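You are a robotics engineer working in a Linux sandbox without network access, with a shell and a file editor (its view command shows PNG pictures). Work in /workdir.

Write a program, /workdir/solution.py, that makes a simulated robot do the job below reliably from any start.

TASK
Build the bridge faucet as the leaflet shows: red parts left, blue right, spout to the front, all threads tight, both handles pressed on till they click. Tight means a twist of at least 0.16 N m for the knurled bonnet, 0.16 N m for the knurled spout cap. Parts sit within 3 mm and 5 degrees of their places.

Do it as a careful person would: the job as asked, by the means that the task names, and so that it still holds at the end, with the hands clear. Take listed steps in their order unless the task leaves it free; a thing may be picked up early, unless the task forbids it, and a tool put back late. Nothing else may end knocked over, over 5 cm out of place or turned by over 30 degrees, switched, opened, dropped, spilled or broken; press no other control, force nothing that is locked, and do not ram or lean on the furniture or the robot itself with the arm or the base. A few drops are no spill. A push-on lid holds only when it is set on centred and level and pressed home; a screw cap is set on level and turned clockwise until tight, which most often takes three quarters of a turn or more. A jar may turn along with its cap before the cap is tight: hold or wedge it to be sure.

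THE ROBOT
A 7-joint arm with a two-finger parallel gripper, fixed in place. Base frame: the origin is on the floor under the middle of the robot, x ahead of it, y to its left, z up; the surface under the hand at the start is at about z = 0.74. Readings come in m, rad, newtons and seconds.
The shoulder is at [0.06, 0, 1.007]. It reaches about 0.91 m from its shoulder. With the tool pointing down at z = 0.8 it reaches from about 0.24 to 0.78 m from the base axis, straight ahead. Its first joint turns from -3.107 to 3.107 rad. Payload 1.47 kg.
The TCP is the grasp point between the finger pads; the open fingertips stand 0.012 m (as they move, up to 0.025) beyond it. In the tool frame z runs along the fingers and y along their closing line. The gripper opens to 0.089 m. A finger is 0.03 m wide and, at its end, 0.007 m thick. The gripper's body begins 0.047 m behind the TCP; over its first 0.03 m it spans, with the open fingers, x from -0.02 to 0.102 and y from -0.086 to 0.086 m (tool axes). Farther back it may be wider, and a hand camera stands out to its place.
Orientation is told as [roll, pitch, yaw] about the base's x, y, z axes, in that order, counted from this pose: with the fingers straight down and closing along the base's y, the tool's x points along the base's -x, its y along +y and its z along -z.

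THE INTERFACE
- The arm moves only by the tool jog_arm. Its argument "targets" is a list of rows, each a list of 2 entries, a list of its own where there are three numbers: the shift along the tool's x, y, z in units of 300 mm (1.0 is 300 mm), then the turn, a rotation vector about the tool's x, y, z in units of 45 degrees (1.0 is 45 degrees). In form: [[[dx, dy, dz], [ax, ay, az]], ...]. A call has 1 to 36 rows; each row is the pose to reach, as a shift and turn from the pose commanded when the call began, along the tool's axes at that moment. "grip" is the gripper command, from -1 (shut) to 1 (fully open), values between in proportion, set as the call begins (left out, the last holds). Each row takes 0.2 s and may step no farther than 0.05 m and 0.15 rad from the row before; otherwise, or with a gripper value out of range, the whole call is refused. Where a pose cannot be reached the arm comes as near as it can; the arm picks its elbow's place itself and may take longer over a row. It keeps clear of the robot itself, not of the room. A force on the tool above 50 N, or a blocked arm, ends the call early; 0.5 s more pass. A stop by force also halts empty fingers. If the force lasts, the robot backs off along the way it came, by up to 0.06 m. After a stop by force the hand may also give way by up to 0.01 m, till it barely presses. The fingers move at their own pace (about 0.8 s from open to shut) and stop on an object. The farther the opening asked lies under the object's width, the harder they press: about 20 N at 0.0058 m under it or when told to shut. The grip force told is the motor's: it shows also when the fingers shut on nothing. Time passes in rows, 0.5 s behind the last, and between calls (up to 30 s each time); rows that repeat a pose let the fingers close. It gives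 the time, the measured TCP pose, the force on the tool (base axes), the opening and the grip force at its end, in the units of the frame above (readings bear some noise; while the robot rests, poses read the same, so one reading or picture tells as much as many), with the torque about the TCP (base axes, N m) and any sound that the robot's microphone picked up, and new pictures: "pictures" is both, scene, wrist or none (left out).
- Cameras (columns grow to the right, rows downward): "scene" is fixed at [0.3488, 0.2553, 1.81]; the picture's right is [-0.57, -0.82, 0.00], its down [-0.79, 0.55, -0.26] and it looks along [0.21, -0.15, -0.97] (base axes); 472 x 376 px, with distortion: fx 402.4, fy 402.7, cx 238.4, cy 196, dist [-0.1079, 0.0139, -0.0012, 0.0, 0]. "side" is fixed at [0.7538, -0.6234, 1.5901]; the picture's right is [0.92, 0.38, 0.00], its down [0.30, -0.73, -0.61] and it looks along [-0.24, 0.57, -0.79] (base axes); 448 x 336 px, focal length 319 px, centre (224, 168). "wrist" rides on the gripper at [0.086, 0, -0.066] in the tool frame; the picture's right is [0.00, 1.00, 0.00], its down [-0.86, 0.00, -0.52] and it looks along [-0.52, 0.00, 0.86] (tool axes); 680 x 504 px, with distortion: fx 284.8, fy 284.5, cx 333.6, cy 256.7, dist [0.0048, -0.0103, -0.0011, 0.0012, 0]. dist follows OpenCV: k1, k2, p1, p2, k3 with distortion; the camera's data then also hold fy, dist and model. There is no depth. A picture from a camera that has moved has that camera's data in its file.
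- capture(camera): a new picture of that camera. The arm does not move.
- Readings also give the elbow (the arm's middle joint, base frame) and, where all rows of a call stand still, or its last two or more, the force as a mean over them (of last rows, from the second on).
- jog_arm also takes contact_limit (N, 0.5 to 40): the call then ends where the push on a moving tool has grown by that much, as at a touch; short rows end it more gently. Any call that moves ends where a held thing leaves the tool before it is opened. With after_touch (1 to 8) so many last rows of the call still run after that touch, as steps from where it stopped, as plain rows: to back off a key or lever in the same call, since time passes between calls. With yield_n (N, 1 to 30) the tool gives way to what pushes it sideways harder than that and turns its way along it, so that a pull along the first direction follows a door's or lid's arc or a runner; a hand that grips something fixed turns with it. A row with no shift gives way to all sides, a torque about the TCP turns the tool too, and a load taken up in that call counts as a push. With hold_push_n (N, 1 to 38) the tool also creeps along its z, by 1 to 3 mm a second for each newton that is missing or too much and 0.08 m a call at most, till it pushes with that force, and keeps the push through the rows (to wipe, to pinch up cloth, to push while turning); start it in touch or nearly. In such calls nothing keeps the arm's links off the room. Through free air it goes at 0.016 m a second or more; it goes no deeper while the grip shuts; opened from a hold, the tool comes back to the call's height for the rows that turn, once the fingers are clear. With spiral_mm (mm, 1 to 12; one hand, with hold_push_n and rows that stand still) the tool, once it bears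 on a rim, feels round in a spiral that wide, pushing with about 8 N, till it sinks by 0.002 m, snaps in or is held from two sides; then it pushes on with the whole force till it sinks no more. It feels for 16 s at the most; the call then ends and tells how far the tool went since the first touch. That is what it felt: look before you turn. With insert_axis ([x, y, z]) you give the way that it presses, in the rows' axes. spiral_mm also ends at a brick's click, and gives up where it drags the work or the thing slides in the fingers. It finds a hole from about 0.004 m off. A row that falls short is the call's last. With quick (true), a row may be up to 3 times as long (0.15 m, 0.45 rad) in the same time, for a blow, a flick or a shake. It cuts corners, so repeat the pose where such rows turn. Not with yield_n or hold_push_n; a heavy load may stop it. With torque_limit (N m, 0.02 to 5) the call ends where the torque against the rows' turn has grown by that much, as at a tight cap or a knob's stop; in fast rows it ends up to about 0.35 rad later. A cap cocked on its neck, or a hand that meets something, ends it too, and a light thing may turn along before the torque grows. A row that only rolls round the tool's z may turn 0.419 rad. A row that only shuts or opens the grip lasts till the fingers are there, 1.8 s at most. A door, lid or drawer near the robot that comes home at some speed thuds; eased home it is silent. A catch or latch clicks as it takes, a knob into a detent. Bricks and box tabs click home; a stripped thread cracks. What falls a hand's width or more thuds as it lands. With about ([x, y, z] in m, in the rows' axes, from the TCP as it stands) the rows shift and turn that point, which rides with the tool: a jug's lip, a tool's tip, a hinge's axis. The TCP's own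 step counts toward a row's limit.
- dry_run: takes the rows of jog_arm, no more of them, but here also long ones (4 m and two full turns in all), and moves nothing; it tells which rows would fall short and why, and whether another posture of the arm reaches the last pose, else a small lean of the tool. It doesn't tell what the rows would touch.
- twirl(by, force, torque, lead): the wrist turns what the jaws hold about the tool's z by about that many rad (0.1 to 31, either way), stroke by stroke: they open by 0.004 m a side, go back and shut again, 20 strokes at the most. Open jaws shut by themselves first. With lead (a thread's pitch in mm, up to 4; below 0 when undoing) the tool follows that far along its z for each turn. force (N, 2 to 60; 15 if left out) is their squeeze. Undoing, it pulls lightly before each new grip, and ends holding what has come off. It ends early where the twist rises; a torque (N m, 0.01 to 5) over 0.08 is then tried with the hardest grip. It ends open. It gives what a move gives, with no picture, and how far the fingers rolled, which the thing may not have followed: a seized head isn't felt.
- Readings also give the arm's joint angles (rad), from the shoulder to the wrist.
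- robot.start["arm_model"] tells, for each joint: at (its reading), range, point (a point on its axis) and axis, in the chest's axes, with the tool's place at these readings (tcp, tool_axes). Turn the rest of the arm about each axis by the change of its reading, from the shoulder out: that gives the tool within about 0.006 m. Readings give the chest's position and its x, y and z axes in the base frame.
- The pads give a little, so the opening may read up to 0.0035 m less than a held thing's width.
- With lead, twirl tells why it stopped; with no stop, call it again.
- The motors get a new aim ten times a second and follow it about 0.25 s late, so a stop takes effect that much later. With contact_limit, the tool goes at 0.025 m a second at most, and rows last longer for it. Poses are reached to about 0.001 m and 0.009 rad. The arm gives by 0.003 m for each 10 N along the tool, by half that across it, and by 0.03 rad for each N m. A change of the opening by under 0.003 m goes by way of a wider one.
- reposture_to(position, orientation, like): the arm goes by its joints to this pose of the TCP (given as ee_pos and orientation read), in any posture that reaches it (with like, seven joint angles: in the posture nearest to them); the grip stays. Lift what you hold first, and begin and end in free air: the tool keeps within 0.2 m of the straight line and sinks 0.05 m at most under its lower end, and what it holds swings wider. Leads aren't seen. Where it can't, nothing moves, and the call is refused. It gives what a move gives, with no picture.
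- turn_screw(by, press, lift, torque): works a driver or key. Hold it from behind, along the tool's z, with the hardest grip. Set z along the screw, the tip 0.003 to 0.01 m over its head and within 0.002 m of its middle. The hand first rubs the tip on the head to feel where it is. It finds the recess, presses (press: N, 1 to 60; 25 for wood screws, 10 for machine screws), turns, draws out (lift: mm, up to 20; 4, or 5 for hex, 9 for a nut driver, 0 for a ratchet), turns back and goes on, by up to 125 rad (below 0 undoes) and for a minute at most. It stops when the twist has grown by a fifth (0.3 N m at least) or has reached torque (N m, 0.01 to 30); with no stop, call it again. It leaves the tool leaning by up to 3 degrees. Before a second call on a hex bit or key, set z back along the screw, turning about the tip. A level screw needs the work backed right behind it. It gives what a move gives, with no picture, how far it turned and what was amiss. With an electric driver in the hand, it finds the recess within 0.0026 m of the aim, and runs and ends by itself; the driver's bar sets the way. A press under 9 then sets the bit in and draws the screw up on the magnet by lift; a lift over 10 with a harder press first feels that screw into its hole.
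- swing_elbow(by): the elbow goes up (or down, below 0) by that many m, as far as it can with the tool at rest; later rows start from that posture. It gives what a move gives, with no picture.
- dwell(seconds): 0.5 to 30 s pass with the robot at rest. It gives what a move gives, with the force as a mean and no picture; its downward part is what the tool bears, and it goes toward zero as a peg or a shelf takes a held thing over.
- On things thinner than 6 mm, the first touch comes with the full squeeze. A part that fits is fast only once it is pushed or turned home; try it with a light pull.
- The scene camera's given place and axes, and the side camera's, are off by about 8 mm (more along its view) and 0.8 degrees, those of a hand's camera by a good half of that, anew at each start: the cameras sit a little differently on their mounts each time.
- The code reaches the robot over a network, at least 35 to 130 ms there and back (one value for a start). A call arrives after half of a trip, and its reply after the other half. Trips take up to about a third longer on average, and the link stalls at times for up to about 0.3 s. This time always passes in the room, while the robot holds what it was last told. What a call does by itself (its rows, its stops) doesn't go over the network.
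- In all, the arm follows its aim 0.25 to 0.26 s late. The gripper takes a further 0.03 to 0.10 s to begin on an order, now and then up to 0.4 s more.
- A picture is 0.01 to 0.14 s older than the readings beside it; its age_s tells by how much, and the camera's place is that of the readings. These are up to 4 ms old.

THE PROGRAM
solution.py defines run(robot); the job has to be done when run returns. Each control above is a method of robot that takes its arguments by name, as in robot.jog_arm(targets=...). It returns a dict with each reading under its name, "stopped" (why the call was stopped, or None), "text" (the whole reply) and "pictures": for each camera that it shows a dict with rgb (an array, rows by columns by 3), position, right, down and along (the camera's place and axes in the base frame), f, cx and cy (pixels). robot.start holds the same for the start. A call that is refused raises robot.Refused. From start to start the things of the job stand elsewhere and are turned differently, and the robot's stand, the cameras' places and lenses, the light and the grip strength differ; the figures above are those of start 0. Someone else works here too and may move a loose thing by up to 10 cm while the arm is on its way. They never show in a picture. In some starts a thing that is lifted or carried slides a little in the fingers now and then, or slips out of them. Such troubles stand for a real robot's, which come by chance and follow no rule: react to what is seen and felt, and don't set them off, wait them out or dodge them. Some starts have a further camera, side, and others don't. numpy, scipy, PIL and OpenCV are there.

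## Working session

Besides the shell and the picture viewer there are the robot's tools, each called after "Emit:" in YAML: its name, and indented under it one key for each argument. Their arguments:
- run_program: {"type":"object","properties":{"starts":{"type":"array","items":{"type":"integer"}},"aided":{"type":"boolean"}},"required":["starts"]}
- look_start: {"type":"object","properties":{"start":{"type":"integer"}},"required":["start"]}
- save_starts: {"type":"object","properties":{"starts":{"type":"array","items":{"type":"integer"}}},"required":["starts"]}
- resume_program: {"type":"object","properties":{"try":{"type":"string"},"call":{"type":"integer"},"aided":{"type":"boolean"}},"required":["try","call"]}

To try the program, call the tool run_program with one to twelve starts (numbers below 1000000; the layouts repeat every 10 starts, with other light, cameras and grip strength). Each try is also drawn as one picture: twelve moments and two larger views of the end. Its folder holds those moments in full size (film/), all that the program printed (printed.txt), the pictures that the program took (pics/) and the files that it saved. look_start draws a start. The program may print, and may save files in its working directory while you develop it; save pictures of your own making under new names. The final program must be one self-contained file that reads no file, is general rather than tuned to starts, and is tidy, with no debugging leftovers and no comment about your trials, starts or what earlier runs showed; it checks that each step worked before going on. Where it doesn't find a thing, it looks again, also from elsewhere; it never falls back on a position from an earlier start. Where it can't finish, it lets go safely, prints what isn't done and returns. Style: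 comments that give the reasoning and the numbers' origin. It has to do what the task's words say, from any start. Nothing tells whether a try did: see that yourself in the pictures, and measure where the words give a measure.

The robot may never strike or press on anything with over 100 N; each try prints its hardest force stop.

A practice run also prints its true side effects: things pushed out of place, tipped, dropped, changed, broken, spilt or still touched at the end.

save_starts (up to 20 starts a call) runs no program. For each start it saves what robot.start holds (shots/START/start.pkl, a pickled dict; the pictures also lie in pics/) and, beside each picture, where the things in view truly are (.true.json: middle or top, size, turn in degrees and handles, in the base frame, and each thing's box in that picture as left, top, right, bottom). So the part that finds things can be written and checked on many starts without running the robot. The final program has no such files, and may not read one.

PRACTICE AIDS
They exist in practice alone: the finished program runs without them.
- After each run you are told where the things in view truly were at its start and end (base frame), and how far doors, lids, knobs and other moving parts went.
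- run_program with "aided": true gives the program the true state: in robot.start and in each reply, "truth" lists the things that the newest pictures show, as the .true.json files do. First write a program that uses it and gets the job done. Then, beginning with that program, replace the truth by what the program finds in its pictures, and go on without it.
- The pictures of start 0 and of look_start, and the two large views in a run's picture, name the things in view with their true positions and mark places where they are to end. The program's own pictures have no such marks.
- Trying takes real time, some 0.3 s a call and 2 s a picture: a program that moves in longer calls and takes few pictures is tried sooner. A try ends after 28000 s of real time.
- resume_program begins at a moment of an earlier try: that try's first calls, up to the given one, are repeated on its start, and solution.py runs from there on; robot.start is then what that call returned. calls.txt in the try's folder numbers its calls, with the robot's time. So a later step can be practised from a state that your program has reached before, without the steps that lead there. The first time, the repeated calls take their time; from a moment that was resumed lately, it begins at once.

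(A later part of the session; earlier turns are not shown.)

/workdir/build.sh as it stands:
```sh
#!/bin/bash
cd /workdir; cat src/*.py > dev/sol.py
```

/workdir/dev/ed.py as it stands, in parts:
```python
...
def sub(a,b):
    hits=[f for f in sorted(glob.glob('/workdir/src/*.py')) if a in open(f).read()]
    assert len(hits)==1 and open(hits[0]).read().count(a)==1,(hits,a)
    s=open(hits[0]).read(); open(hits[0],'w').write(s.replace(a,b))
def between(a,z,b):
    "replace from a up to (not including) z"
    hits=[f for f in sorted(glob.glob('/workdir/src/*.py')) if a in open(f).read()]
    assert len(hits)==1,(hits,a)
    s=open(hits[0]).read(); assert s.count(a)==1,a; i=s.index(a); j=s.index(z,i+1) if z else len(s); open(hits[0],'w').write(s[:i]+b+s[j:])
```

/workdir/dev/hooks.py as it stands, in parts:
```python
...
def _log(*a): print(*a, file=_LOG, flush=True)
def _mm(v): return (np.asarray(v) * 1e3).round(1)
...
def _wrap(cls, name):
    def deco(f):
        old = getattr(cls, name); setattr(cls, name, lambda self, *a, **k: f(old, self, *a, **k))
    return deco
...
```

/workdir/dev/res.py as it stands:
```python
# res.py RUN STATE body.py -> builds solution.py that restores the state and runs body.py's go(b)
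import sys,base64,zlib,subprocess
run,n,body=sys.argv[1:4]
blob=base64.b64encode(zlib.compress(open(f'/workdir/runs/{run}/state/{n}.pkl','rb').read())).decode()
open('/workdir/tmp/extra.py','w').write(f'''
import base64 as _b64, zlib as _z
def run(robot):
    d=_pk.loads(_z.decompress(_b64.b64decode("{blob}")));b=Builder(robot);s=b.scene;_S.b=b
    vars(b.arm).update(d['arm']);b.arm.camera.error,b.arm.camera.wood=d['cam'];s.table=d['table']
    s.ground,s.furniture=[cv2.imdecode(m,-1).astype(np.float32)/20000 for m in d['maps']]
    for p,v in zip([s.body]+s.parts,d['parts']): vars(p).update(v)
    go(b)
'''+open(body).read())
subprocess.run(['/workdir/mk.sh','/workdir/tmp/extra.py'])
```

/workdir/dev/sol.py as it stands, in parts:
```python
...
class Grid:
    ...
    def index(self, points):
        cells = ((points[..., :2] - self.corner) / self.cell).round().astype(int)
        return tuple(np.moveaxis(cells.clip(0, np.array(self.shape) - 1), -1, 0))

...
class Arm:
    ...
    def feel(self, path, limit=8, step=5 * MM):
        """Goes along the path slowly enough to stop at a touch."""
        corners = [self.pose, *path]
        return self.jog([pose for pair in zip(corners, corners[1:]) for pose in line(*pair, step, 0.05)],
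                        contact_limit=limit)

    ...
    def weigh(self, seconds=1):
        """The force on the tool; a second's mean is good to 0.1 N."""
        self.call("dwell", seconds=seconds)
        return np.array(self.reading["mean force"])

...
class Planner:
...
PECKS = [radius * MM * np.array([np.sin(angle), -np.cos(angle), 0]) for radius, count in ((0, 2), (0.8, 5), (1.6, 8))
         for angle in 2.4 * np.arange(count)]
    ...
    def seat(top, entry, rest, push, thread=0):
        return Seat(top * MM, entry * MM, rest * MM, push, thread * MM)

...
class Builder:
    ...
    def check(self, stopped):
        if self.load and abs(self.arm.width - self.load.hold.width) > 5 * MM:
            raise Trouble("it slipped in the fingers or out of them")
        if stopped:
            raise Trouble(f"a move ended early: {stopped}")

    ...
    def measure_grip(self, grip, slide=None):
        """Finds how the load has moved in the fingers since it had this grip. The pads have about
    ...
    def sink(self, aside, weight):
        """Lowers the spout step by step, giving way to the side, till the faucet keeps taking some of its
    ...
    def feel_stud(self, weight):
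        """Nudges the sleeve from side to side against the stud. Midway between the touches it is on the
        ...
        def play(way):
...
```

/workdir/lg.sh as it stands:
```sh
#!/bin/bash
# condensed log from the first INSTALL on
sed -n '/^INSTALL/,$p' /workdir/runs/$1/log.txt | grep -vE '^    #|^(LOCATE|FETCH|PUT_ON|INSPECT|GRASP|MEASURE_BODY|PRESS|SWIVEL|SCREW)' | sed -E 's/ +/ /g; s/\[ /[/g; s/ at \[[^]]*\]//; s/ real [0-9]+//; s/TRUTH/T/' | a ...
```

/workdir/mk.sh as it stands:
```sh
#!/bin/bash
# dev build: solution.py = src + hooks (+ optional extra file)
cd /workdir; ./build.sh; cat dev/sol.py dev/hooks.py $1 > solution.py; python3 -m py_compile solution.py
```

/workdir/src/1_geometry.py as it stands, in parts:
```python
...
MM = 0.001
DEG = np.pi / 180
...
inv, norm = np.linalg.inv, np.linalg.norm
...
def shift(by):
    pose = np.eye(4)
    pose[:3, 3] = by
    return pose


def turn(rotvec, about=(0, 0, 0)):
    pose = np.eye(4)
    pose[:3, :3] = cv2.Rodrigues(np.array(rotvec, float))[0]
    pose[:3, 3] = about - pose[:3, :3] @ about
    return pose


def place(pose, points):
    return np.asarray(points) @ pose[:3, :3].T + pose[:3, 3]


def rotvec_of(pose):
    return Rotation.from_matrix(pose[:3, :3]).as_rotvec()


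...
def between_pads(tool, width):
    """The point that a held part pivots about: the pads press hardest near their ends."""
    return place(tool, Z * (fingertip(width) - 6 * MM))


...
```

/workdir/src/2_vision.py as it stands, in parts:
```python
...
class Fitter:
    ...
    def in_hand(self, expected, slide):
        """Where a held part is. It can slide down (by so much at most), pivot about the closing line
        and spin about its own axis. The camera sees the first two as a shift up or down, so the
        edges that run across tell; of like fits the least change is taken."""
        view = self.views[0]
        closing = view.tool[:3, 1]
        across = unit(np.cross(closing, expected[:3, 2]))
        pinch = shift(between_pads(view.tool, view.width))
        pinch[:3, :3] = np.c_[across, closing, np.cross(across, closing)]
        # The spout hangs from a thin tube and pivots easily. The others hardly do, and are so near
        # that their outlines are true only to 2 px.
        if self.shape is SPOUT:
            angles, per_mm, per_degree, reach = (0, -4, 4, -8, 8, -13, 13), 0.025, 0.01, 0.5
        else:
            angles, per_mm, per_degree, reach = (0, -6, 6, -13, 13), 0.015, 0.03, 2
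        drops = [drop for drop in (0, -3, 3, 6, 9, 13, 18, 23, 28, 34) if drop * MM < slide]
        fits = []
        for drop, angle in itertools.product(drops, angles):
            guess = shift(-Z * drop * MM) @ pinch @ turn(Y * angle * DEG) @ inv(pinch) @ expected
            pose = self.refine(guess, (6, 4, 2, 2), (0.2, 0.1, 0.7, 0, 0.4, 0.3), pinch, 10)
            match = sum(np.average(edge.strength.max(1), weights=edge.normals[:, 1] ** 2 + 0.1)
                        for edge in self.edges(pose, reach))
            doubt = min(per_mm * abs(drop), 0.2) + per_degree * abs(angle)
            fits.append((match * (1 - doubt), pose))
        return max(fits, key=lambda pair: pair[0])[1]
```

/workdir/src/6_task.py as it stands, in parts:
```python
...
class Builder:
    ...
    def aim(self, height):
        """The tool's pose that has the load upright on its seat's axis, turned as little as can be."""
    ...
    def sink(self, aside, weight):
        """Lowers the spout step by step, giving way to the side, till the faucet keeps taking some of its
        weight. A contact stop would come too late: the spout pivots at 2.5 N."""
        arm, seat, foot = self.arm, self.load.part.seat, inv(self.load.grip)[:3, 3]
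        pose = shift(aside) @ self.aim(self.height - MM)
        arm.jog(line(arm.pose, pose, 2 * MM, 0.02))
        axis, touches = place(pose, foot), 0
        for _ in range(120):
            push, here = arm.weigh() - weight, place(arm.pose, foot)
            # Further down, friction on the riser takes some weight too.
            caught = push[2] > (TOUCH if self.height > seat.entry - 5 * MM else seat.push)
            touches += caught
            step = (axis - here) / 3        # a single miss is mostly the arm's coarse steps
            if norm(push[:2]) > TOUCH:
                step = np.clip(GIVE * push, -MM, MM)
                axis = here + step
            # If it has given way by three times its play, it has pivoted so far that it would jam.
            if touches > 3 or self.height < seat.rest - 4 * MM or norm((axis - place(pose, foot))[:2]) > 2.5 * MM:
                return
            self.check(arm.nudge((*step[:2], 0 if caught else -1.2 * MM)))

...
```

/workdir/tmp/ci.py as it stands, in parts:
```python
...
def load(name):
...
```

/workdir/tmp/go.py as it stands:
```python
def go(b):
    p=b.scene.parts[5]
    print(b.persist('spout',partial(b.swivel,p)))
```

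```bash
cd /workdir && mkdir -p tmp/src_030 && cp src/*.py tmp/src_030/ && cat dev/ed.py && cat dev/hooks.py
```

```text
import glob
def sub(a,b):
    hits=[f for f in sorted(glob.glob('/workdir/src/*.py')) if a in open(f).read()]
    assert len(hits)==1 and open(hits[0]).read().count(a)==1,(hits,a)
    s=open(hits[0]).read(); open(hits[0],'w').write(s.replace(a,b))
def between(a,z,b):
    "replace from a up to (not including) z"
    hits=[f for f in sorted(glob.glob('/workdir/src/*.py')) if a in open(f).read()]
    assert len(hits)==1,(hits,a)
    s=open(hits[0]).read(); assert s.count(a)==1,a; i=s.index(a); j=s.index(z,i+1) if z else len(s); open(hits[0],'w').write(s[:i]+b+s[j:])


# ================= dev hooks (not part of the final program)
import pickle as _pk, time as _time, traceback as _tb, os as _os
np.set_printoptions(suppress=True, linewidth=250, precision=3)
_LOG = open('log.txt', 'w'); _S = SimpleNamespace(n=0, pic=0, truth=[], b=None, t0=_time.time(), ov=0)
def _log(*a): print(*a, file=_LOG, flush=True)
def _mm(v): return (np.asarray(v) * 1e3).round(1)
_TN = {'red cartridge': 'red cartridge', 'blue cartridge': 'blue cartridge', 'left bonnet': 'knurled bonnet', 'right bonnet': 'knurled bonnet', 'collar': 'porcelain collar', 'spout': 'swan neck spout', 'spout cap': 'knurled spout cap', 'red handle': 'hot handle', 'blue handle': 'cold handle', 'faucet body': 'faucet body on its granite slab'}
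def _err(part, pose):
    P = np.vstack([part.shape.points, SLAB]) if part.shape is BODY else part.shape.points
    c = place(pose, (P.min(0) + P.max(0)) / 2); T = [t for t in _S.truth if t['name'] == _TN[part.name]]
    o = f'at {_mm(pose[:3,3]-[0,0,.74])} tilt {tilt_of(pose)/DEG:.1f}'
    if not T: return o
    t = min(T, key=lambda t: norm(c - t['centre']))
    return o + f" TRUTH d{_mm(c-t['centre'])} tilt {t['tilt']}" + (f" dyaw {wrap(heading_of(pose[:,0])-t['yaw']*DEG,part.shape.period)/DEG:.1f}" if part.shape.period else '')
def _draw(v, shape, pose, size=260):
    P, n, o = outline(shape, pose, v)
    if len(P) < 3: return np.zeros((size, size, 3), np.uint8)
    u = v.project(P); c = (u.min(0) + u.max(0)) / 2; k = size / (np.ptp(u, axis=0).max() * 1.5 + 10)
    M = np.array([[k, 0, size / 2 - k * c[0]], [0, k, size / 2 - k * c[1]]]); im = cv2.warpAffine(v.rgb, M, (size, size), flags=cv2.INTER_CUBIC)
    for q in u * k + M[:, 2]: cv2.circle(im, tuple((q * 16).astype(int).tolist()), 12, (0, 255, 0), -1, cv2.LINE_AA, 4)
    return im
def _wrap(cls, name):
    def deco(f):
        old = getattr(cls, name); setattr(cls, name, lambda self, *a, **k: f(old, self, *a, **k))
    return deco
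@_wrap(Arm, 'call')
def _(old, s, control, **k):
    r = old(s, control, **k); l = s.reading; _S.n += 1
    if l.get('pictures') and 'truth' in l: _S.truth = l['truth']
    _log(f"    #{_S.n} {l['time_s']} {control[:4]}{len(k.get('targets',''))}", {a: (round(b, 2) if isinstance(b, float) else b) for a, b in k.items() if a not in ('targets', 'position', 'orientation', 'like')} or '', _mm(s.pose[:3, 3] - [0, 0, .74]), 'F', l.get('mean force', l['wrist_force']), l['wrist_torque'], 'w', l['width'], l['gripper_force'], 'q357', s.joints[2::2].round(2), ('STOP ' + r[:60]) if r else '', ('HEARD ' + str(l['heard'])) if l.get('heard') else '')
    return r
@_wrap(Arm, 'look')
def _(old, s):
    v = old(s); _S.pic += 1; v.n = _S.pic; _os.makedirs('v', exist_ok=True)
    p = dict(s.reading['pictures']['wrist']); p['rgb'] = cv2.imencode('.png', p['rgb'])[1]
    _pk.dump((p, v.camera.error, v.camera.wood, v.tool, v.width, _S.truth), open(f'v/{v.n}.pkl', 'wb')); return v
@_wrap(Arm, 'steer')
def _(old, s, point, target, *a, **k):
    n = _S.n; r = old(s, point, target, *a, **k); _log('  steer', _S.n - n, _mm(place(s.pose, point) - target)); return r
def _overlay(part, views, pose, tag):
    _os.makedirs('ov', exist_ok=True)
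    if views: cv2.imwrite(f'ov/{_S.pic:03d}_{tag}.jpg', np.hstack([_draw(v, part.shape, pose) for v in views[:4]])[..., ::-1])
@_wrap(Fitter, '__init__')
def _(old, s, part, *a, **k): old(s, part, *a, **k); s.part = part
def _seatinfo(s, pose):
    b = _S.b.scene
    if b.body.pose is not None and s.part.seat:
        rel = inv(b.seat_of(s.part, 0)) @ pose
        if norm(rel[:2, 3]) < .03: return f' seat {_mm(rel[:3,3])}' + (f' spin {wrap(spin_of(rel),s.shape.period)/DEG:.1f}' if s.shape.period else '')
    return ''
@_wrap(Fitter, 'best')
def _(old, s, guesses, *a, **k):
    guesses = list(guesses); sc, pose = old(s, guesses, *a, **k)
    if not s.loose:
        _log(f"  fixed {s.part.name} v{[v.n for v in s.views]} {sc:.2f}", _err(s.part, pose) + _seatinfo(s, pose)); _overlay(s.part, s.views, pose, 'fixed')
        _pk.dump((s.part.name, False, [v.n for v in s.views], guesses, pose, _S.b.scene.body.pose), open('fits.pkl', 'ab'))
    return sc, pose
@_wrap(Fitter, 'in_hand')
def _(old, s, e, *a):
    r = old(s, e, *a); sc, pose = r if isinstance(r, tuple) else (0, r); R = s.views[0].tool[:3, :3]
    _log(f"  held v{s.views[0].n} {sc:.2f}", _err(s.part, pose).split('] ', 1)[1], f'moved {_mm((pose[:3,3]-e[:3,3])@R)} {(rotvec_of(pose@inv(e))@R/DEG)[1]:.1f}' + _seatinfo(s, pose)); _overlay(s.part, s.views, pose, 'held')
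    _pk.dump((s.part.name, True, [v.n for v in s.views], [e], pose, _S.b.scene.body.pose), open('fits.pkl', 'ab'))
    return r
@_wrap(Scene, 'fit_loose')
def _(old, s, part, views, guesses):
    sc, pose = old(s, part, views, guesses); _log(f'  loose {part.name} v{[v.n for v in views]} {sc:.2f}', _err(part, pose))
    if _S.pic > 10: _overlay(part, views, pose, 'loose')
    return sc, pose
@_wrap(Planner, 'pick')
def _(old, s, *a):
    r = old(s, *a); hold, grip, acc, tilt = r.hold, r.grip, r.there, None if r.to_seat else r.onward.path[-1] @ inv(r.grip)
    _log(f'  pick hold {([h.centre for h in s.part.shape.holds]+[0]*5+[hold.centre]).index(hold.centre)}/{hold.slack*1e3:.0f} slant {tilt_of(-grip)/DEG:.0f} grip {_mm(grip[:3,3])} tooltilt {tilt_of(-acc.path[-1])/DEG:.0f} then', tilt if tilt is None else round(tilt_of(tilt) / DEG)); return r
def _trace(name):
    @_wrap(Builder, name)
    def _(old, s, *a, **k):
        _S.b = s; _log(f'{name.upper()} #{_S.n} real {_time.time()-_S.t0:.0f}', *[x.name for x in a if isinstance(x, Part)])
        if name in ('install', 'recover'):
            _os.makedirs('state', exist_ok=True); sc = s.scene
            _pk.dump(dict(arm={k: getattr(s.arm, k) for k in ('offset', 'mount')}, cam=(s.arm.camera.error, s.arm.camera.wood), table=sc.table, maps=[cv2.imencode('.png', (m * 20000).clip(0, 65535).round().astype(np.uint16))[1] for m in (sc.ground, sc.furniture)], parts=[{k: v for k, v in vars(p).items() if k not in ('shape', 'seat')} for p in [sc.body] + sc.parts]), open(f'state/{_S.n}.pkl', 'wb'))
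        try: return old(s, *a, **k)
        except Trouble as t:
            if not hasattr(t, 'told'): t.told = 1; _log('TROUBLE', t)
            raise
        except Exception: _log('CRASH', _tb.format_exc()); raise
for _n in ('learn_scene', 'install', 'locate', 'inspect', 'fetch', 'lay_down', 'put_on', 'screw', 'recover', 'press', 'swivel', 'survey', 'measure_body', 'grasp'):
    if hasattr(Builder, _n): _trace(_n)
@_wrap(Builder, 'tighten')
def _(old, s, *a):
    n = _S.n; r = old(s, *a); _log(f'  tighten {_S.n-n} {r:.2f} grip {s.arm.reading["gripper_force"]}'); return r
@_wrap(Builder, 'feel_stud')
def _(old, s, *a):
    n = _S.n; g = s.load.grip; h = s.height; r = old(s, *a); d = g @ inv(s.load.grip); _log(f'  feel_stud {_S.n-n} {r} h {h*1e3:.1f} moved {_mm(d[:3,3])} {(rotvec_of(d)/DEG).round(1)}'); return r
@_wrap(Builder, 'sink')
def _(old, s, aside, w):
    n = _S.n; r = old(s, aside, w); B = s.scene.body.pose; _log(f'  sink #{n}-{_S.n} aside {_mm(aside@B[:3,:3])[:2]} foot {_mm((inv(B)@s.arm.pose@inv(s.load.grip))[:3,3])} push {((s.arm.reading.get("mean force",w)-w)@B[:3,:3]).round(1)}'); return r
@_wrap(Arm, 'weigh')
def _(old, s, *a):
    r = old(s, *a); b = _S.b
    if b.load: B = b.scene.body.pose; _log(f'    #{_S.n} W {_mm((inv(B)@s.pose@inv(b.load.grip))[:3,3])} {(r@B[:3,:3]).round(1)}')
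    return r
```

```bash
cd /workdir && cat > tmp/e1.py <<'EOF'
import sys; sys.path.insert(0,'dev')
from ed import *
between('''        weight, centred = arm.weigh(3), False
''','''    def sink(self''','''        weight, centred, jams = arm.weigh(3), None, 0
        for peck in PECKS:
            # The sleeve has five times as much play on the stud as on the riser under it.
            self.sink(self.scene.body.pose[:3, :3] @ (peck * (5 if centred is None else 0) - 0.4 * MM * Y), weight)
            if self.height > seat.entry - 15 * MM:
                self.check(arm.feel([shift(Z * max(4 * MM, seat.entry - self.height)) @ arm.pose], 12))
                centred = self.feel_stud(weight)
            elif self.height > seat.rest + 2 * MM and jams < 2:     # askew on the riser
                centred, jams = arm.pose, jams + 1
            else:                                                   # home, or in need of a new grip
                return True
            if centred is None:
                self.measure_grip(self.load.grip)
            else:
                self.infer_pivot(centred)
        return False

''')
between('''        """Nudges the sleeve from side to side''','''        def play(way)''','''        """Nudges the sleeve from side to side against the stud; gives the tool's pose midway between the
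        touches, or None if the stud isn't felt."""
        arm, body = self.arm, self.scene.body.pose
        pose, foot = arm.pose, inv(self.load.grip)[:3, 3]

''')
between('''                return False
            pose = shift(way * (forth''','''    # ---- the steps''','''                return None
            pose = shift(way * (forth - back) / 2) @ pose
        return pose

    def infer_pivot(self, pose):
        """Works out how the spout has pivoted from a tool's pose at which its sleeve is on the riser's axis."""
        held = pose @ inv(self.load.grip)
        pinch, closing, foot = between_pads(pose, self.arm.width), pose[:3, 1], held[:3, 3]
        off, swing = np.array([self.scene.body.pose[:3, 3] - foot, np.cross(closing, foot - pinch)]) * (1, 1, 0)
        angle = off @ swing / (swing @ swing)
        self.load.grip = inv(shift(off - angle * swing) @ turn(angle * closing, pinch) @ held) @ pose

''')
EOF
python3 tmp/e1.py && python3 - <<'EOF'
s=open('/workdir/dev/hooks.py').read()
i=s.index("@_wrap(Builder, 'feel_stud')"); j=s.index("@_wrap(Builder, 'sink')")
s=s[:i]+'''@_wrap(Builder, 'feel_stud')
def _(old, s, *a):
    n = _S.n; h = s.height; r = old(s, *a); _log(f'  feel_stud {_S.n-n} {r is not None} h {h*1e3:.1f}'); return r
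@_wrap(Builder, 'infer_pivot')
def _(old, s, *a):
    g = s.load.grip; r = old(s, *a); d = g @ inv(s.load.grip); _log(f'  infer_pivot moved {_mm(d[:3,3])} {(rotvec_of(d)/DEG).round(1)}'); return r
'''+s[j:]
open('/workdir/dev/hooks.py','w').write(s)
EOF
python3 dev/res.py 028_start78 381 tmp/go.py; cat tmp/ih.py
```

```text
# in-hand evaluation over logged runs: first two looks of each load (+ up to 2 pecks)
import sys; sys.path.insert(0,'/workdir/dev')
from rv import *
from multiprocessing import Pool
def seqs(run):
    out=[];last=None
    for name,held,ns,gs,pose,body in fits(run):
        if not held: last=None; continue
        if last and last[0]==name and ns[0]==last[1]+1: out[-1][1].append((ns[0],gs[0]))
        else: out.append((name,[(ns[0],gs[0])]))
        last=(name,ns[0])
    return out
def job(run):
    res=[]
    for name,S in seqs(run):
        if name=='spout': continue
        p=part(name);grip=None
        for i,(n,e) in enumerate(S[:4]):
            v=view(run,n)
            if grip is None: grip=inv(e)@v.tool; g0=grip
            exp=v.tool@inv(grip)
            pose=Fitter(p,[v],held=True).in_hand(exp,p.shape.points[:,2].max()/3+.005 if i<2 else .007)
            moved=norm(v.project(place(pose,p.shape.points))-v.project(place(exp,p.shape.points)),axis=1).max()
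            if moved<=3: pose=exp
            if i==1: grip=inv(pose)@v.tool
            T=[t for t in v.truth if t['name']==TN[name]]
            if not T: continue
            t=min(T,key=lambda t:norm(boxmid(p.shape,pose)-t['centre']))
            p0=v.tool@inv(g0)
            res.append((run,n,name,i,round(tilt_of(-g0)/DEG),mm(boxmid(p.shape,pose)-t['centre']),round(tilt_of(pose)/DEG-t['tilt'],1),mm(boxmid(p.shape,p0)-t['centre']),round(tilt_of(p0)/DEG-t['tilt'],1),round(moved,1)))
    return res
if __name__=='__main__':
    runs=[d.split('/')[-1] for r in range(24,40) for d in sorted(glob.glob(f'/workdir/runs/{r:03d}_*')) if os.path.exists(d+'/fits.pkl')]
    R=[x for r in Pool(2).map(job,runs,1) for x in r]
    pickle.dump(R,open(f'/workdir/tmp/ih_{sys.argv[1]}.pkl','wb'))
    bad=[r for r in R if norm(r[5][:2])>2.2 or abs(r[5][2])>3 or abs(r[6])>3.5]
    print(len(R),len(bad))
    for r in bad: print(*r)
```

Emit:
resume_program:
  try: "028_start78"
  call: 381
  aided: true

```text
start 78: the program ran to its end; ended at 1297 s after 419 calls; force stops 0; side effects: none; picture: runs/031_start78/film.png
truly, at the start (base frame, m): faucet body on its granite slab middle [0.482, 0.045, 0.829], turned -8.0 degrees; red cartridge middle [0.681, -0.263, 0.791], turned -89.0 degrees; blue cartridge middle [0.717, 0.267, 0.791], turned -86.0 degrees; porcelain collar middle [0.817, 0.311, 0.747], turned -52.0 degrees; swan neck spout middle [0.497, -0.32, 0.815], turned 1.0 degrees; knurled bonnet middle [0.457, 0.313, 0.771], turned 34.0 degrees; hot handle middle [0.709, 0.331, 0.769], turned -133.0 degrees; knurled bonnet middle [0.538, -0.081, 0.757], turned -96.0 degrees; cold handle middle [0.604, -0.38, 0.769], turned -89.0 degrees; knurled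 spout cap middle [0.496, 0.474, 0.752], turned 74.0 degrees
truly, at the end (base frame, m): faucet body on its granite slab middle [0.482, 0.045, 0.829], turned -8.0 degrees; red cartridge middle [0.386, 0.081, 0.874], turned -59.0 degrees; blue cartridge middle [0.584, 0.054, 0.874], turned -101.0 degrees; porcelain collar middle [0.484, 0.068, 0.859], turned -22.0 degrees; swan neck spout middle [0.475, 0.001, 0.928], turned -8.0 degrees; knurled bonnet middle [0.584, 0.053, 0.864], turned 15.0 degrees; hot handle middle [0.709, 0.331, 0.769], turned -133.0 degrees; knurled bonnet middle [0.386, 0.081, 0.864], turned -70.0 degrees; cold handle middle [0.604, -0.38, 0.769], turned -89.0 degrees; knurled spout cap middle [0.496, 0.474, 0.752], turned 74.0 degrees
True
```

```bash
cd /workdir && ./lg.sh 031_start78
```

```text
INSTALL #0 spout
 loose spout v[1, 2, 3] 1.11 tilt 2.1 T d[-1. 0.3 -1.1] tilt 2 dyaw 0.2
 pick hold 0/16 slant 0 grip [-0. -65. 91.] tooltilt 2 then None
7; held v5 0.00 tilt 2.6 T d[-1.2 0.5 -1.3] tilt 3 dyaw 0.1 moved [0.2 0.3 -0.3] 0.2
 held v6 0.00 tilt 0.2 T d[-1.1 -0.3 -1.6] tilt 0 dyaw -0.3 moved [0. 0.1 0. ] 0.0 seat [0.4 0.1 202.3] spin -0.2
 sink #27-63 aside [-0. -0.4] foot [0.2 -2.4 163.7] push [-0. -1.5 1.7]
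 feel_stud 41 False h 167.9
 held v7 0.00 tilt 8.0 T d[-0.9 1. -1. ] tilt 9 dyaw -0.3 moved [9.2 0.1 -9.6] 7.8 seat [-0.1 -5.7 176.8] spin -0.2
 sink #106-154 aside [-0. -0.4] foot [-0.3 -2.6 149.7] push [0. -0.8 0.1]
 infer_pivot moved [0.3 2.6 2.4] [2.1 0. -0. ]
 sink #154-194 aside [-0. -0.4] foot [0. -1.7 133.9] push [-0.3 -0.4 4.8]
 infer_pivot moved [-0. 1.6 1.5] [1.3 0. -0. ]
 sink #194-202 aside [-0. -0.4] foot [-0.1 -1.2 133.6] push [-0.1 -0.6 2.6]
 fixed spout v[8, 9, 10] 0.97 tilt 2.5 T d[-0.6 0.2 -1.3] tilt 2 dyaw 0.1 seat [-0.2 0.4 135.8] spin 0.2
 pick hold 0/16 slant 0 grip [-0. -65. 91.] tooltilt 3 then None
1; held v11 0.00 tilt 2.5 T d[-0.9 -0.3 -1.1] tilt 2 dyaw -0.0 moved [-0.3 0.1 0.3] -0.3 seat [-1.5 0.7 213. ] spin 0.1
 held v12 0.00 tilt 0.3 T d[-1.1 -0.2 -2. ] tilt 1 dyaw -0.1 moved [-0.4 0.3 0.4] -0.3 seat [0.4 0.1 203.8] spin -0.0
 sink #224-260 aside [-0. -0.4] foot [0. -1. 164.8] push [-0.7 -0.9 0.7]
 feel_stud 41 False h 168.4
 held v13 0.00 tilt 7.7 T d[-1.1 0.6 -0.7] tilt 8 dyaw -0.2 moved [9.5 0. -9.7] 8.0 seat [-0.6 -6.5 177.8] spin -0.1
 sink #303-383 aside [-0. -0.4] foot [-0.2 -2. 136.2] push [0. 2.5 4.8]
 infer_pivot moved [0.2 2. 1.8] [1.6 0. -0. ]
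 sink #383-409 aside [-0. -0.4] foot [0.2 -1.2 125.9] push [0.5 1.7 5.2]
 fixed spout v[14, 15, 16] 0.94 tilt 2.0 T d[-0.6 -0.1 -1.9] tilt 2 dyaw 0.0 seat [-0.3 0.5 127.6] spin 0.1
```

```bash
cd /workdir && cat > tmp/e1.py <<'EOF'
import sys; sys.path.insert(0,'dev')
from ed import *
between('''            if self.height > seat.entry - 15 * MM:
''','''            if centred is None:
                self.measure''','''            on_riser = self.height < seat.entry - 15 * MM
            jams += on_riser
            if self.height < seat.rest + 2 * MM or jams > 2:        # home, or in need of a new grip
                return True
            lift = 4 * MM if on_riser else max(4 * MM, seat.entry - self.height)
            self.check(arm.feel([shift(Z * lift) @ arm.pose], 12))
            centred = arm.pose if on_riser else self.feel_stud(weight)
''')
sub('''        pose = shift(aside) @ self.aim(self.height - MM)
''','''        pose = shift(aside) @ self.aim(self.height - MM)
        # It jams at 2 degrees, and a touch only ever tips it forwards: so it starts leaning back by one.
        pose = turn(-DEG * self.scene.body.pose[:3, 0], place(pose, foot)) @ pose
''')
EOF
python3 tmp/e1.py; python3 dev/res.py 028_start78 381 tmp/go.py; sed -n '/def ease_on/,/def install/p' src/6_task.py
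```

```text
    def ease_on(self):
        """As peck_on, for the spout. A touch makes it pivot in the fingers, the sleeve to the back,
        so it is aimed a little to the front, and centred anew by feel if it catches."""
        arm, seat = self.arm, self.load.part.seat
        weight, centred, jams = arm.weigh(3), None, 0
        for peck in PECKS:
            # The sleeve has five times as much play on the stud as on the riser under it.
            self.sink(self.scene.body.pose[:3, :3] @ (peck * (5 if centred is None else 0) - 0.4 * MM * Y), weight)
            on_riser = self.height < seat.entry - 15 * MM
            jams += on_riser
            if self.height < seat.rest + 2 * MM or jams > 2:        # home, or in need of a new grip
                return True
            lift = 4 * MM if on_riser else max(4 * MM, seat.entry - self.height)
            self.check(arm.feel([shift(Z * lift) @ arm.pose], 12))
            centred = arm.pose if on_riser else self.feel_stud(weight)
            if centred is None:
                self.measure_grip(self.load.grip)
            else:
                self.infer_pivot(centred)
        return False

    def sink(self, aside, weight):
        """Lowers the spout step by step, giving way to the side, till the faucet keeps taking some of its
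        weight. A contact stop would come too late: the spout pivots at 2.5 N."""
        arm, seat, foot = self.arm, self.load.part.seat, inv(self.load.grip)[:3, 3]
        pose = shift(aside) @ self.aim(self.height - MM)
        # It jams at 2 degrees, and a touch only ever tips it forwards: so it starts leaning back by one.
        pose = turn(-DEG * self.scene.body.pose[:3, 0], place(pose, foot)) @ pose
        arm.jog(line(arm.pose, pose, 2 * MM, 0.02))
        axis, touches = place(pose, foot), 0
        for _ in range(120):
            push, here = arm.weigh() - weight, place(arm.pose, foot)
            # Further down, friction on the riser takes some weight too.
            caught = push[2] > (TOUCH if self.height > seat.entry - 5 * MM else seat.push)
            touches += caught
            step = (axis - here) / 3        # a single miss is mostly the arm's coarse steps
            if norm(push[:2]) > TOUCH:
                step = np.clip(GIVE * push, -MM, MM)
                axis = here + step
            # If it has given way by three times its play, it has pivoted so far that it would jam.
            if touches > 3 or self.height < seat.rest - 4 * MM or norm((axis - place(pose, foot))[:2]) > 2.5 * MM:
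                return
            self.check(arm.nudge((*step[:2], 0 if caught else -1.2 * MM)))

    def feel_stud(self, weight):
        """Nudges the sleeve from side to side against the stud; gives the tool's pose midway between the
        touches, or None if the stud isn't felt."""
        arm, body = self.arm, self.scene.body.pose
        pose, foot = arm.pose, inv(self.load.grip)[:3, 3]

        def play(way):
            arm.nudge((pose - arm.pose)[:3, 3])
            for _ in range(20):         # the play is 9 mm from side to side
                self.check(arm.nudge(0.7 * MM * way))
                push = (weight - arm.weigh()) * (1, 1, 0)
                if norm(push) > TOUCH and push @ way > 0:
                    return (place(arm.pose, foot) - place(pose, foot) - GIVE * push) @ way
            return None

        for way in -body[:3, [1, 0, 1]].T:
            if (forth := play(way)) is None or (back := play(-way)) is None:
                return None
            pose = shift(way * (forth - back) / 2) @ pose
        return pose

    def infer_pivot(self, pose):
        """Works out how the spout has pivoted from a tool's pose at which its sleeve is on the riser's axis."""
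        held = pose @ inv(self.load.grip)
        pinch, closing, foot = between_pads(pose, self.arm.width), pose[:3, 1], held[:3, 3]
        off, swing = np.array([self.scene.body.pose[:3, 3] - foot, np.cross(closing, foot - pinch)]) * (1, 1, 0)
        angle = off @ swing / (swing @ swing)
        self.load.grip = inv(shift(off - angle * swing) @ turn(angle * closing, pinch) @ held) @ pose

    # ---- the steps

    def install(self, part):
```

Emit:
resume_program:
  try: "028_start78"
  call: 381
  aided: true

```text
start 78: the program ran to its end; ended at 1098 s after 266 calls; force stops 0; side effects: none; picture: runs/032_start78/film.png
truly, at the start (base frame, m): faucet body on its granite slab middle [0.482, 0.045, 0.829], turned -8.0 degrees; red cartridge middle [0.681, -0.263, 0.791], turned -89.0 degrees; blue cartridge middle [0.717, 0.267, 0.791], turned -86.0 degrees; porcelain collar middle [0.817, 0.311, 0.747], turned -52.0 degrees; swan neck spout middle [0.497, -0.32, 0.815], turned 1.0 degrees; knurled bonnet middle [0.457, 0.313, 0.771], turned 34.0 degrees; hot handle middle [0.709, 0.331, 0.769], turned -133.0 degrees; knurled bonnet middle [0.538, -0.081, 0.757], turned -96.0 degrees; cold handle middle [0.604, -0.38, 0.769], turned -89.0 degrees; knurled spout cap middle [0.496, 0.474, 0.752], turned 74.0 degrees
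truly, at the end (base frame, m): faucet body on its granite slab middle [0.482, 0.045, 0.829], turned -8.0 degrees; red cartridge middle [0.386, 0.081, 0.874], turned -59.0 degrees; blue cartridge middle [0.584, 0.054, 0.874], turned -101.0 degrees; porcelain collar middle [0.484, 0.068, 0.859], turned -22.0 degrees; swan neck spout middle [0.476, 0.001, 0.928], turned -8.0 degrees; knurled bonnet middle [0.584, 0.053, 0.864], turned 15.0 degrees; hot handle middle [0.709, 0.331, 0.769], turned -133.0 degrees; knurled bonnet middle [0.386, 0.081, 0.864], turned -70.0 degrees; cold handle middle [0.604, -0.38, 0.769], turned -89.0 degrees; knurled spout cap middle [0.496, 0.474, 0.752], turned 74.0 degrees
True
```

```bash
cd /workdir && ./lg.sh 032_start78
```

```text
INSTALL #0 spout
 loose spout v[1, 2, 3] 1.10 tilt 2.1 T d[-0.9 0.2 -0.9] tilt 2 dyaw 0.2
 pick hold 0/16 slant 0 grip [-0. -65. 91.] tooltilt 2 then None
1; held v5 0.00 tilt 1.8 T d[-0.7 -0.3 -1. ] tilt 2 dyaw -0.4 moved [0.4 -0.1 -0.3] 0.3
 held v6 0.00 tilt 0.3 T d[-0.8 0.1 -1. ] tilt 1 dyaw -0.3 moved [0.4 0.3 -0.2] 0.3 seat [0.7 -0.2 203.1] spin -0.2
 sink #21-61 aside [-0. -0.4] foot [0.6 -1.9 164.2] push [0.2 -1.4 2. ]
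 feel_stud 104 True h 167.5
 infer_pivot moved [-0.3 5.8 5.6] [4.7 0. -0. ]
 sink #166-256 aside [-0. -0.4] foot [0.5 -2.7 124.7] push [-0.7 -0.1 5.4]
 fixed spout v[7, 8, 9] 0.93 tilt 2.0 T d[-0.8 -0.3 -1.8] tilt 2 dyaw 0.3 seat [0.3 0.5 127.7] spin 0.4
```

```bash
cd /workdir; time python3 tmp/ih.py new
```

```text
819 36
025_start34 25 blue cartridge 1 0 [0.4 0.7 3.3] 0.3 [0.4 0.7 0.4] 0.2 7.6
025_start36 65 left bonnet 0 60 [ 0.5  1.  -0.7] -4.0 [ 0.5  1.  -0.7] -4.0 0.5
025_start36 66 left bonnet 1 60 [ 0.6  0.6 -0.6] -4.0 [ 0.6  0.6 -0.6] -4.0 0.3
025_start38 84 spout cap 1 90 [-2.   0.8  0.6] -8.9 [-2.   0.8  0.6] -8.9 0.5
025_start38 85 spout cap 2 90 [-1.7  1.7 -0.3] -8.8 [-1.7  1.7 -0.3] -8.8 0.8
025_start38 86 spout cap 3 90 [-1.7  1.9 -0.2] 2.2 [-1.7  1.9 -0.2] 2.2 0.6
025_start45 16 red cartridge 1 0 [-2.2 -0.3 -3.2] -0.2 [-2.3 -0.3  9.8] -0.5 32.9
025_start45 39 left bonnet 2 70 [-0.5 -2.6 -0.4] 2.8 [-0.5 -2.5 -1.5] 3.0 1.0
025_start45 40 left bonnet 3 70 [ 0.1 -2.8  2.2] 5.8 [ 0.  -2.6 -1.7] 6.0 9.0
025_start45 111 red handle 1 0 [ 2.6 -0.2  2.9] -0.0 [ 2.6 -0.2  2.9] -0.0 1.5
025_start45 112 red handle 2 0 [ 2.8 -0.1  1.2] -0.4 [ 2.6 -0.1  0.7] -6.7 11.5
025_start45 113 red handle 3 0 [ 1.7 -0.9  1.2] -7.1 [ 1.7 -0.9  1.2] -7.1 1.4
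025_start47 26 blue cartridge 2 10 [ 0.7 -0.3  1.1] 6.0 [ 1.8 -0.3  0.8] 0.3 8.7
026_start51 134 red handle 0 0 [-1.5 -2.5 -0.9] -1.0 [-1.5 -2.5 -0.9] -1.0 1.4
026_start52 49 right bonnet 0 10 [ 0.  -1.3 -1.4] 5.8 [-0.6 -1.4 -0.8] 0.2 6.0
026_start53 17 red cartridge 2 10 [-0.  -0.6  2.2] 6.2 [ 1.2 -0.5  1.8] 0.2 9.2
026_start56 77 collar 0 0 [-0.3 -0.4  0.5] -180.0 [-0.3 -0.4  0.5] -180.0 0.3
026_start56 78 collar 1 0 [-0.1 -1.1  0.5] -179.7 [-0.1 -1.1  0.5] -179.7 1.1
026_start56 122 red handle 2 10 [-3.3 -0.5 -1.5] 0.4 [-3.4 -0.5  2.9] 0.2 11.5
026_start56 123 red handle 3 10 [-2.3 -0.5 -1.8] -8.4 [-2.3 -0.5  2.3] -8.6 10.5
027_start60 104 collar 0 0 [-0.8 -0.5 -0.7] -178.8 [-0.8 -0.5 -0.7] -178.8 1.3
027_start60 105 collar 1 0 [-0.6 -1.2  0. ] -179.8 [-0.6 -1.2  0. ] -179.8 1.5
027_start61 178 blue handle 0 0 [ 1.7 -1.5 -0.2] -0.7 [ 1.7 -1.5 -0.2] -0.7 1.0
027_start62 47 blue cartridge 0 40 [  1.4  -7.3 -18.2] 0.6 [ 1.6 -7.5 -0.2] 0.8 14.7
027_start62 48 blue cartridge 1 40 [-0.1  0.9 -3.2] 1.9 [-1.3 -1.5 -8.3] 1.0 20.3
027_start62 122 right bonnet 0 10 [-0.1  0.2 -0.3] 5.9 [-0.6  0.   0.3] 0.0 6.1
027_start63 47 blue cartridge 1 90 [ 2.1 -1.1 -0.8] -0.6 [ 2.1 -1.1 -0.8] -0.6 0.5
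027_start66 88 collar 2 0 [-0.5  0.6 -2.3] -10.9 [-0.6  0.7 -0.4] -10.9 2.0
027_start68 37 blue cartridge 1 90 [-1.5 -2.   0.3] -0.7 [-1.5 -2.   0.3] -0.7 1.7
027_start68 38 blue cartridge 2 90 [-2.  -2.3  4. ] -0.6 [-2.  -2.2  0.9] -0.6 8.9
027_start68 86 right bonnet 0 50 [-1.2 -0.7 -4.5] -1.6 [-0.3 -1.3 -1.5] -1.9 3.2
028_start70 103 red handle 1 0 [2.4 3.1 2.3] -0.8 [2.4 3.1 2.3] -0.8 2.2
028_start70 104 red handle 2 0 [1.1 2.4 1.5] -10.8 [1.1 2.4 1.5] -10.8 1.9
028_start70 105 red handle 3 0 [1.6 2.6 4.1] -10.6 [1.6 2.6 1.4] -10.6 6.5
028_start72 49 right bonnet 0 10 [1.5 0.9 0.1] 5.7 [0.8 0.7 0.4] 0.4 6.9
028_start72 50 right bonnet 1 10 [ 1.   0.5 -1. ] -5.6 [ 1.7  0.4 -0.4] 0.3 6.0
real	1m24.134s
user	2m43.893s
sys	0m0.413s
```

```bash
cd /workdir && cp src/2_vision.py tmp/v_keep.py && sed -i 's/= (0, -6, 6, -13, 13), 0.015, 0.03, 2/= (0,), 0.015, 0.03, 2/' src/2_vision.py && ./build.sh && python3 tmp/ih.py zero | head -1; cp tmp/v_keep.py src/2_vision.py;  sed -i 's/= (0, -6, 6, -13, 13), 0.015, 0.03, 2/= (0, -9, 9), 0.015, 0.03, 2/' src/2_vision.py && ./build.sh && python3 tmp/ih.py nine | head -1; cp tmp/v_keep.py src/2_vision.py; python3 - <<'EOF'
import pickle,numpy as np
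A,B,C=[pickle.load(open(f'/workdir/tmp/ih_{n}.pkl','rb')) for n in ('new','zero','nine')]
for a,b,c in zip(A,B,C):
    if max(abs(a[6]-b[6]),abs(a[6]-c[6]))>2 or max(abs(a[5]-b[5]).max(),abs(a[5]-c[5]).max())>1.5: print(*a[:7],'|',*b[5:7],'|',*c[5:7])
EOF
```

```text
819 32
819 34
025_start45 112 red handle 2 0 [ 2.8 -0.1  1.2] -0.4 | [ 2.6 -0.1  0.7] -6.7 | [ 2.9 -0.1  1.4] 2.3
025_start47 26 blue cartridge 2 10 [ 0.7 -0.3  1.1] 6.0 | [ 1.8 -0.3  0.8] 0.3 | [ 0.2 -0.2  3.8] 8.9
025_start47 27 blue cartridge 3 10 [ 1.9  0.3 -2.3] 3.1 | [ 1.9  0.3 -2.3] 3.1 | [0.2 0.4 1.1] 4.0
026_start52 49 right bonnet 0 10 [ 0.  -1.3 -1.4] 5.8 | [-0.6 -1.4 -0.8] 0.2 | [-0.6 -1.4 -0.8] 0.2
026_start53 17 red cartridge 2 10 [-0.  -0.6  2.2] 6.2 | [ 1.2 -0.5  1.8] 0.2 | [-0.6 -0.7  4.8] 9.2
026_start53 18 red cartridge 3 10 [ 1.8 -0.5 -1.4] 2.3 | [ 1.8 -0.5 -1.4] 2.3 | [ 0.1 -0.7  4.4] 2.8
027_start62 48 blue cartridge 1 40 [-0.1  0.9 -3.2] 1.9 | [ -1.1  -1.2 -35.9] 0.6 | [-0.4  0.3 -3.6] -1.8
027_start62 49 blue cartridge 2 40 [-0.1  0.8 -3. ] 1.5 | [ -1.   -1.6 -38.7] 1.0 | [-0.4  0.2 -0.5] -2.4
027_start62 50 blue cartridge 3 40 [-0.4  1.  -3. ] 1.9 | [ -1.4  -1.1 -38.8] 0.6 | [-0.7  0.4 -0.7] -2.0
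027_start62 122 right bonnet 0 10 [-0.1  0.2 -0.3] 5.9 | [-0.6  0.   0.3] 0.0 | [-0.6  0.   0.3] 0.0
028_start72 49 right bonnet 0 10 [1.5 0.9 0.1] 5.7 | [0.8 0.7 0.4] 0.4 | [0.8 0.7 0.4] 0.4
028_start72 50 right bonnet 1 10 [ 1.   0.5 -1. ] -5.6 | [ 1.7  0.4 -0.4] 0.3 | [ 1.7  0.4 -0.4] 0.3
```

```bash
cd /workdir && ./build.sh && cat dev/o.py dev/rv.py | head -60; python3 dev/o.py 027_start62:47,48 028_start72:49,50
```

```text
import sys,glob,cv2,numpy as np
# o.py RUN n,n,n  -> montage of overlays
fs=[]
for a in sys.argv[1:]:
    r,ns=a.split(':')
    for n in ns.split(','): fs+=sorted(glob.glob(f'/workdir/runs/{r}/ov/{int(n):03d}_*'))
tiles=[t for f in fs for im in [cv2.imread(f)] for t in np.split(im,im.shape[1]//im.shape[0],1)]
c=min(6,len(tiles));tiles+=[tiles[0]*0]*(-len(tiles)%c)
cv2.imwrite('/workdir/tmp/m.png',np.vstack([np.hstack(tiles[i:i+c]) for i in range(0,len(tiles),c)]))
from data import *
def view(run,n):
    p,e,w,tool,width,truth=pickle.load(open(f'/workdir/runs/{run}/v/{n}.pkl','rb'));p['rgb']=cv2.imdecode(p['rgb'],1)
    v=View(p,Camera(e,w),tool,width);v.truth=truth;v.n=n;return v
def fits(run):
    f=open(f'/workdir/runs/{run}/fits.pkl','rb')
    while True:
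        try: yield pickle.load(f)
        except EOFError: return
def part(name): return next(p for p in parts_list() if p.name==name)
TN = {'red cartridge': 'red cartridge', 'blue cartridge': 'blue cartridge', 'left bonnet': 'knurled bonnet', 'right bonnet': 'knurled bonnet', 'collar': 'porcelain collar', 'spout': 'swan neck spout', 'spout cap': 'knurled spout cap', 'red handle': 'hot handle', 'blue handle': 'cold handle', 'faucet body': 'faucet body on its granite slab'}
def state(run,n):
    d=pickle.load(open(f'/workdir/runs/{run}/state/{n}.pkl','rb'));s=Scene(parts_list());s.table=d['table']
    s.ground,s.furniture=[cv2.imdecode(m,-1).astype(np.float32)/20000 for m in d['maps']]
    for p,v in zip([s.body]+s.parts,d['parts']): vars(p).update(v)
    return s,d
def chain(st=1): return Chain(pickle.load(open(f'/workdir/shots/{st}/start.pkl','rb')))
def mm(v): return (np.asarray(v)*1e3).round(1)
import glob,re
_view=view
@lru_cache(None)
def woodof(run): return wood_of([_view(run,n) for n in range(1,7)])
def view(run,n):
    v=_view(run,n)
    if int(run[:3])<20 or n<7: v.camera.wood=woodof(run)
    return v
def states(run): return sorted(int(g.split('/')[-1][:-4]) for g in glob.glob(f'/workdir/runs/{run}/state/*'))
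def callof(run,pic):
    return [int(m) for m in re.findall(r"#(\d+) [^\n]*'pictures'",open(f'/workdir/runs/{run}/log.txt').read())][pic-1]
def state_after(run,pic):
    n=callof(run,pic);S=states(run);return state(run,min([k for k in S if k>=n] or [S[-1]]))
```

View /workdir/tmp/m.png

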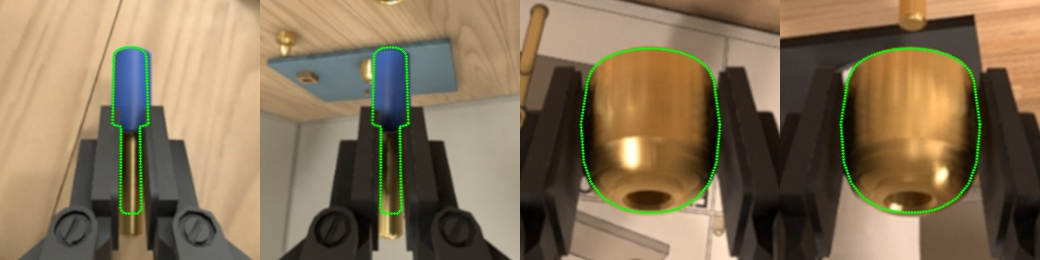

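```bash
cd /workdir && sed -i 's/= (0, -6, 6, -13, 13), 0.015, 0.03, 2/= (0, -6, 6, -13, 13), 0.015, 0.04, 2/' src/2_vision.py && ./build.sh && python3 tmp/ih.py four | head -1;  python3 - <<'EOF'
import pickle,numpy as np
A,B=[pickle.load(open(f'/workdir/tmp/ih_{n}.pkl','rb')) for n in ('new','four')]
for a,b in zip(A,B):
    if abs(a[6]-b[6])>2 or abs(a[5]-b[5]).max()>1.5: print(*a[:7],'|',*b[5:7])
EOF
./mk.sh
```

```text
819 32
025_start45 112 red handle 2 0 [ 2.8 -0.1  1.2] -0.4 | [ 2.6 -0.1  0.7] -6.7
026_start52 49 right bonnet 0 10 [ 0.  -1.3 -1.4] 5.8 | [-0.6 -1.4 -0.8] 0.2
027_start62 122 right bonnet 0 10 [-0.1  0.2 -0.3] 5.9 | [-0.6  0.   0.3] 0.0
028_start72 49 right bonnet 0 10 [1.5 0.9 0.1] 5.7 | [0.8 0.7 0.4] 0.4
028_start72 50 right bonnet 1 10 [ 1.   0.5 -1. ] -5.6 | [ 1.7  0.4 -0.4] 0.3
```

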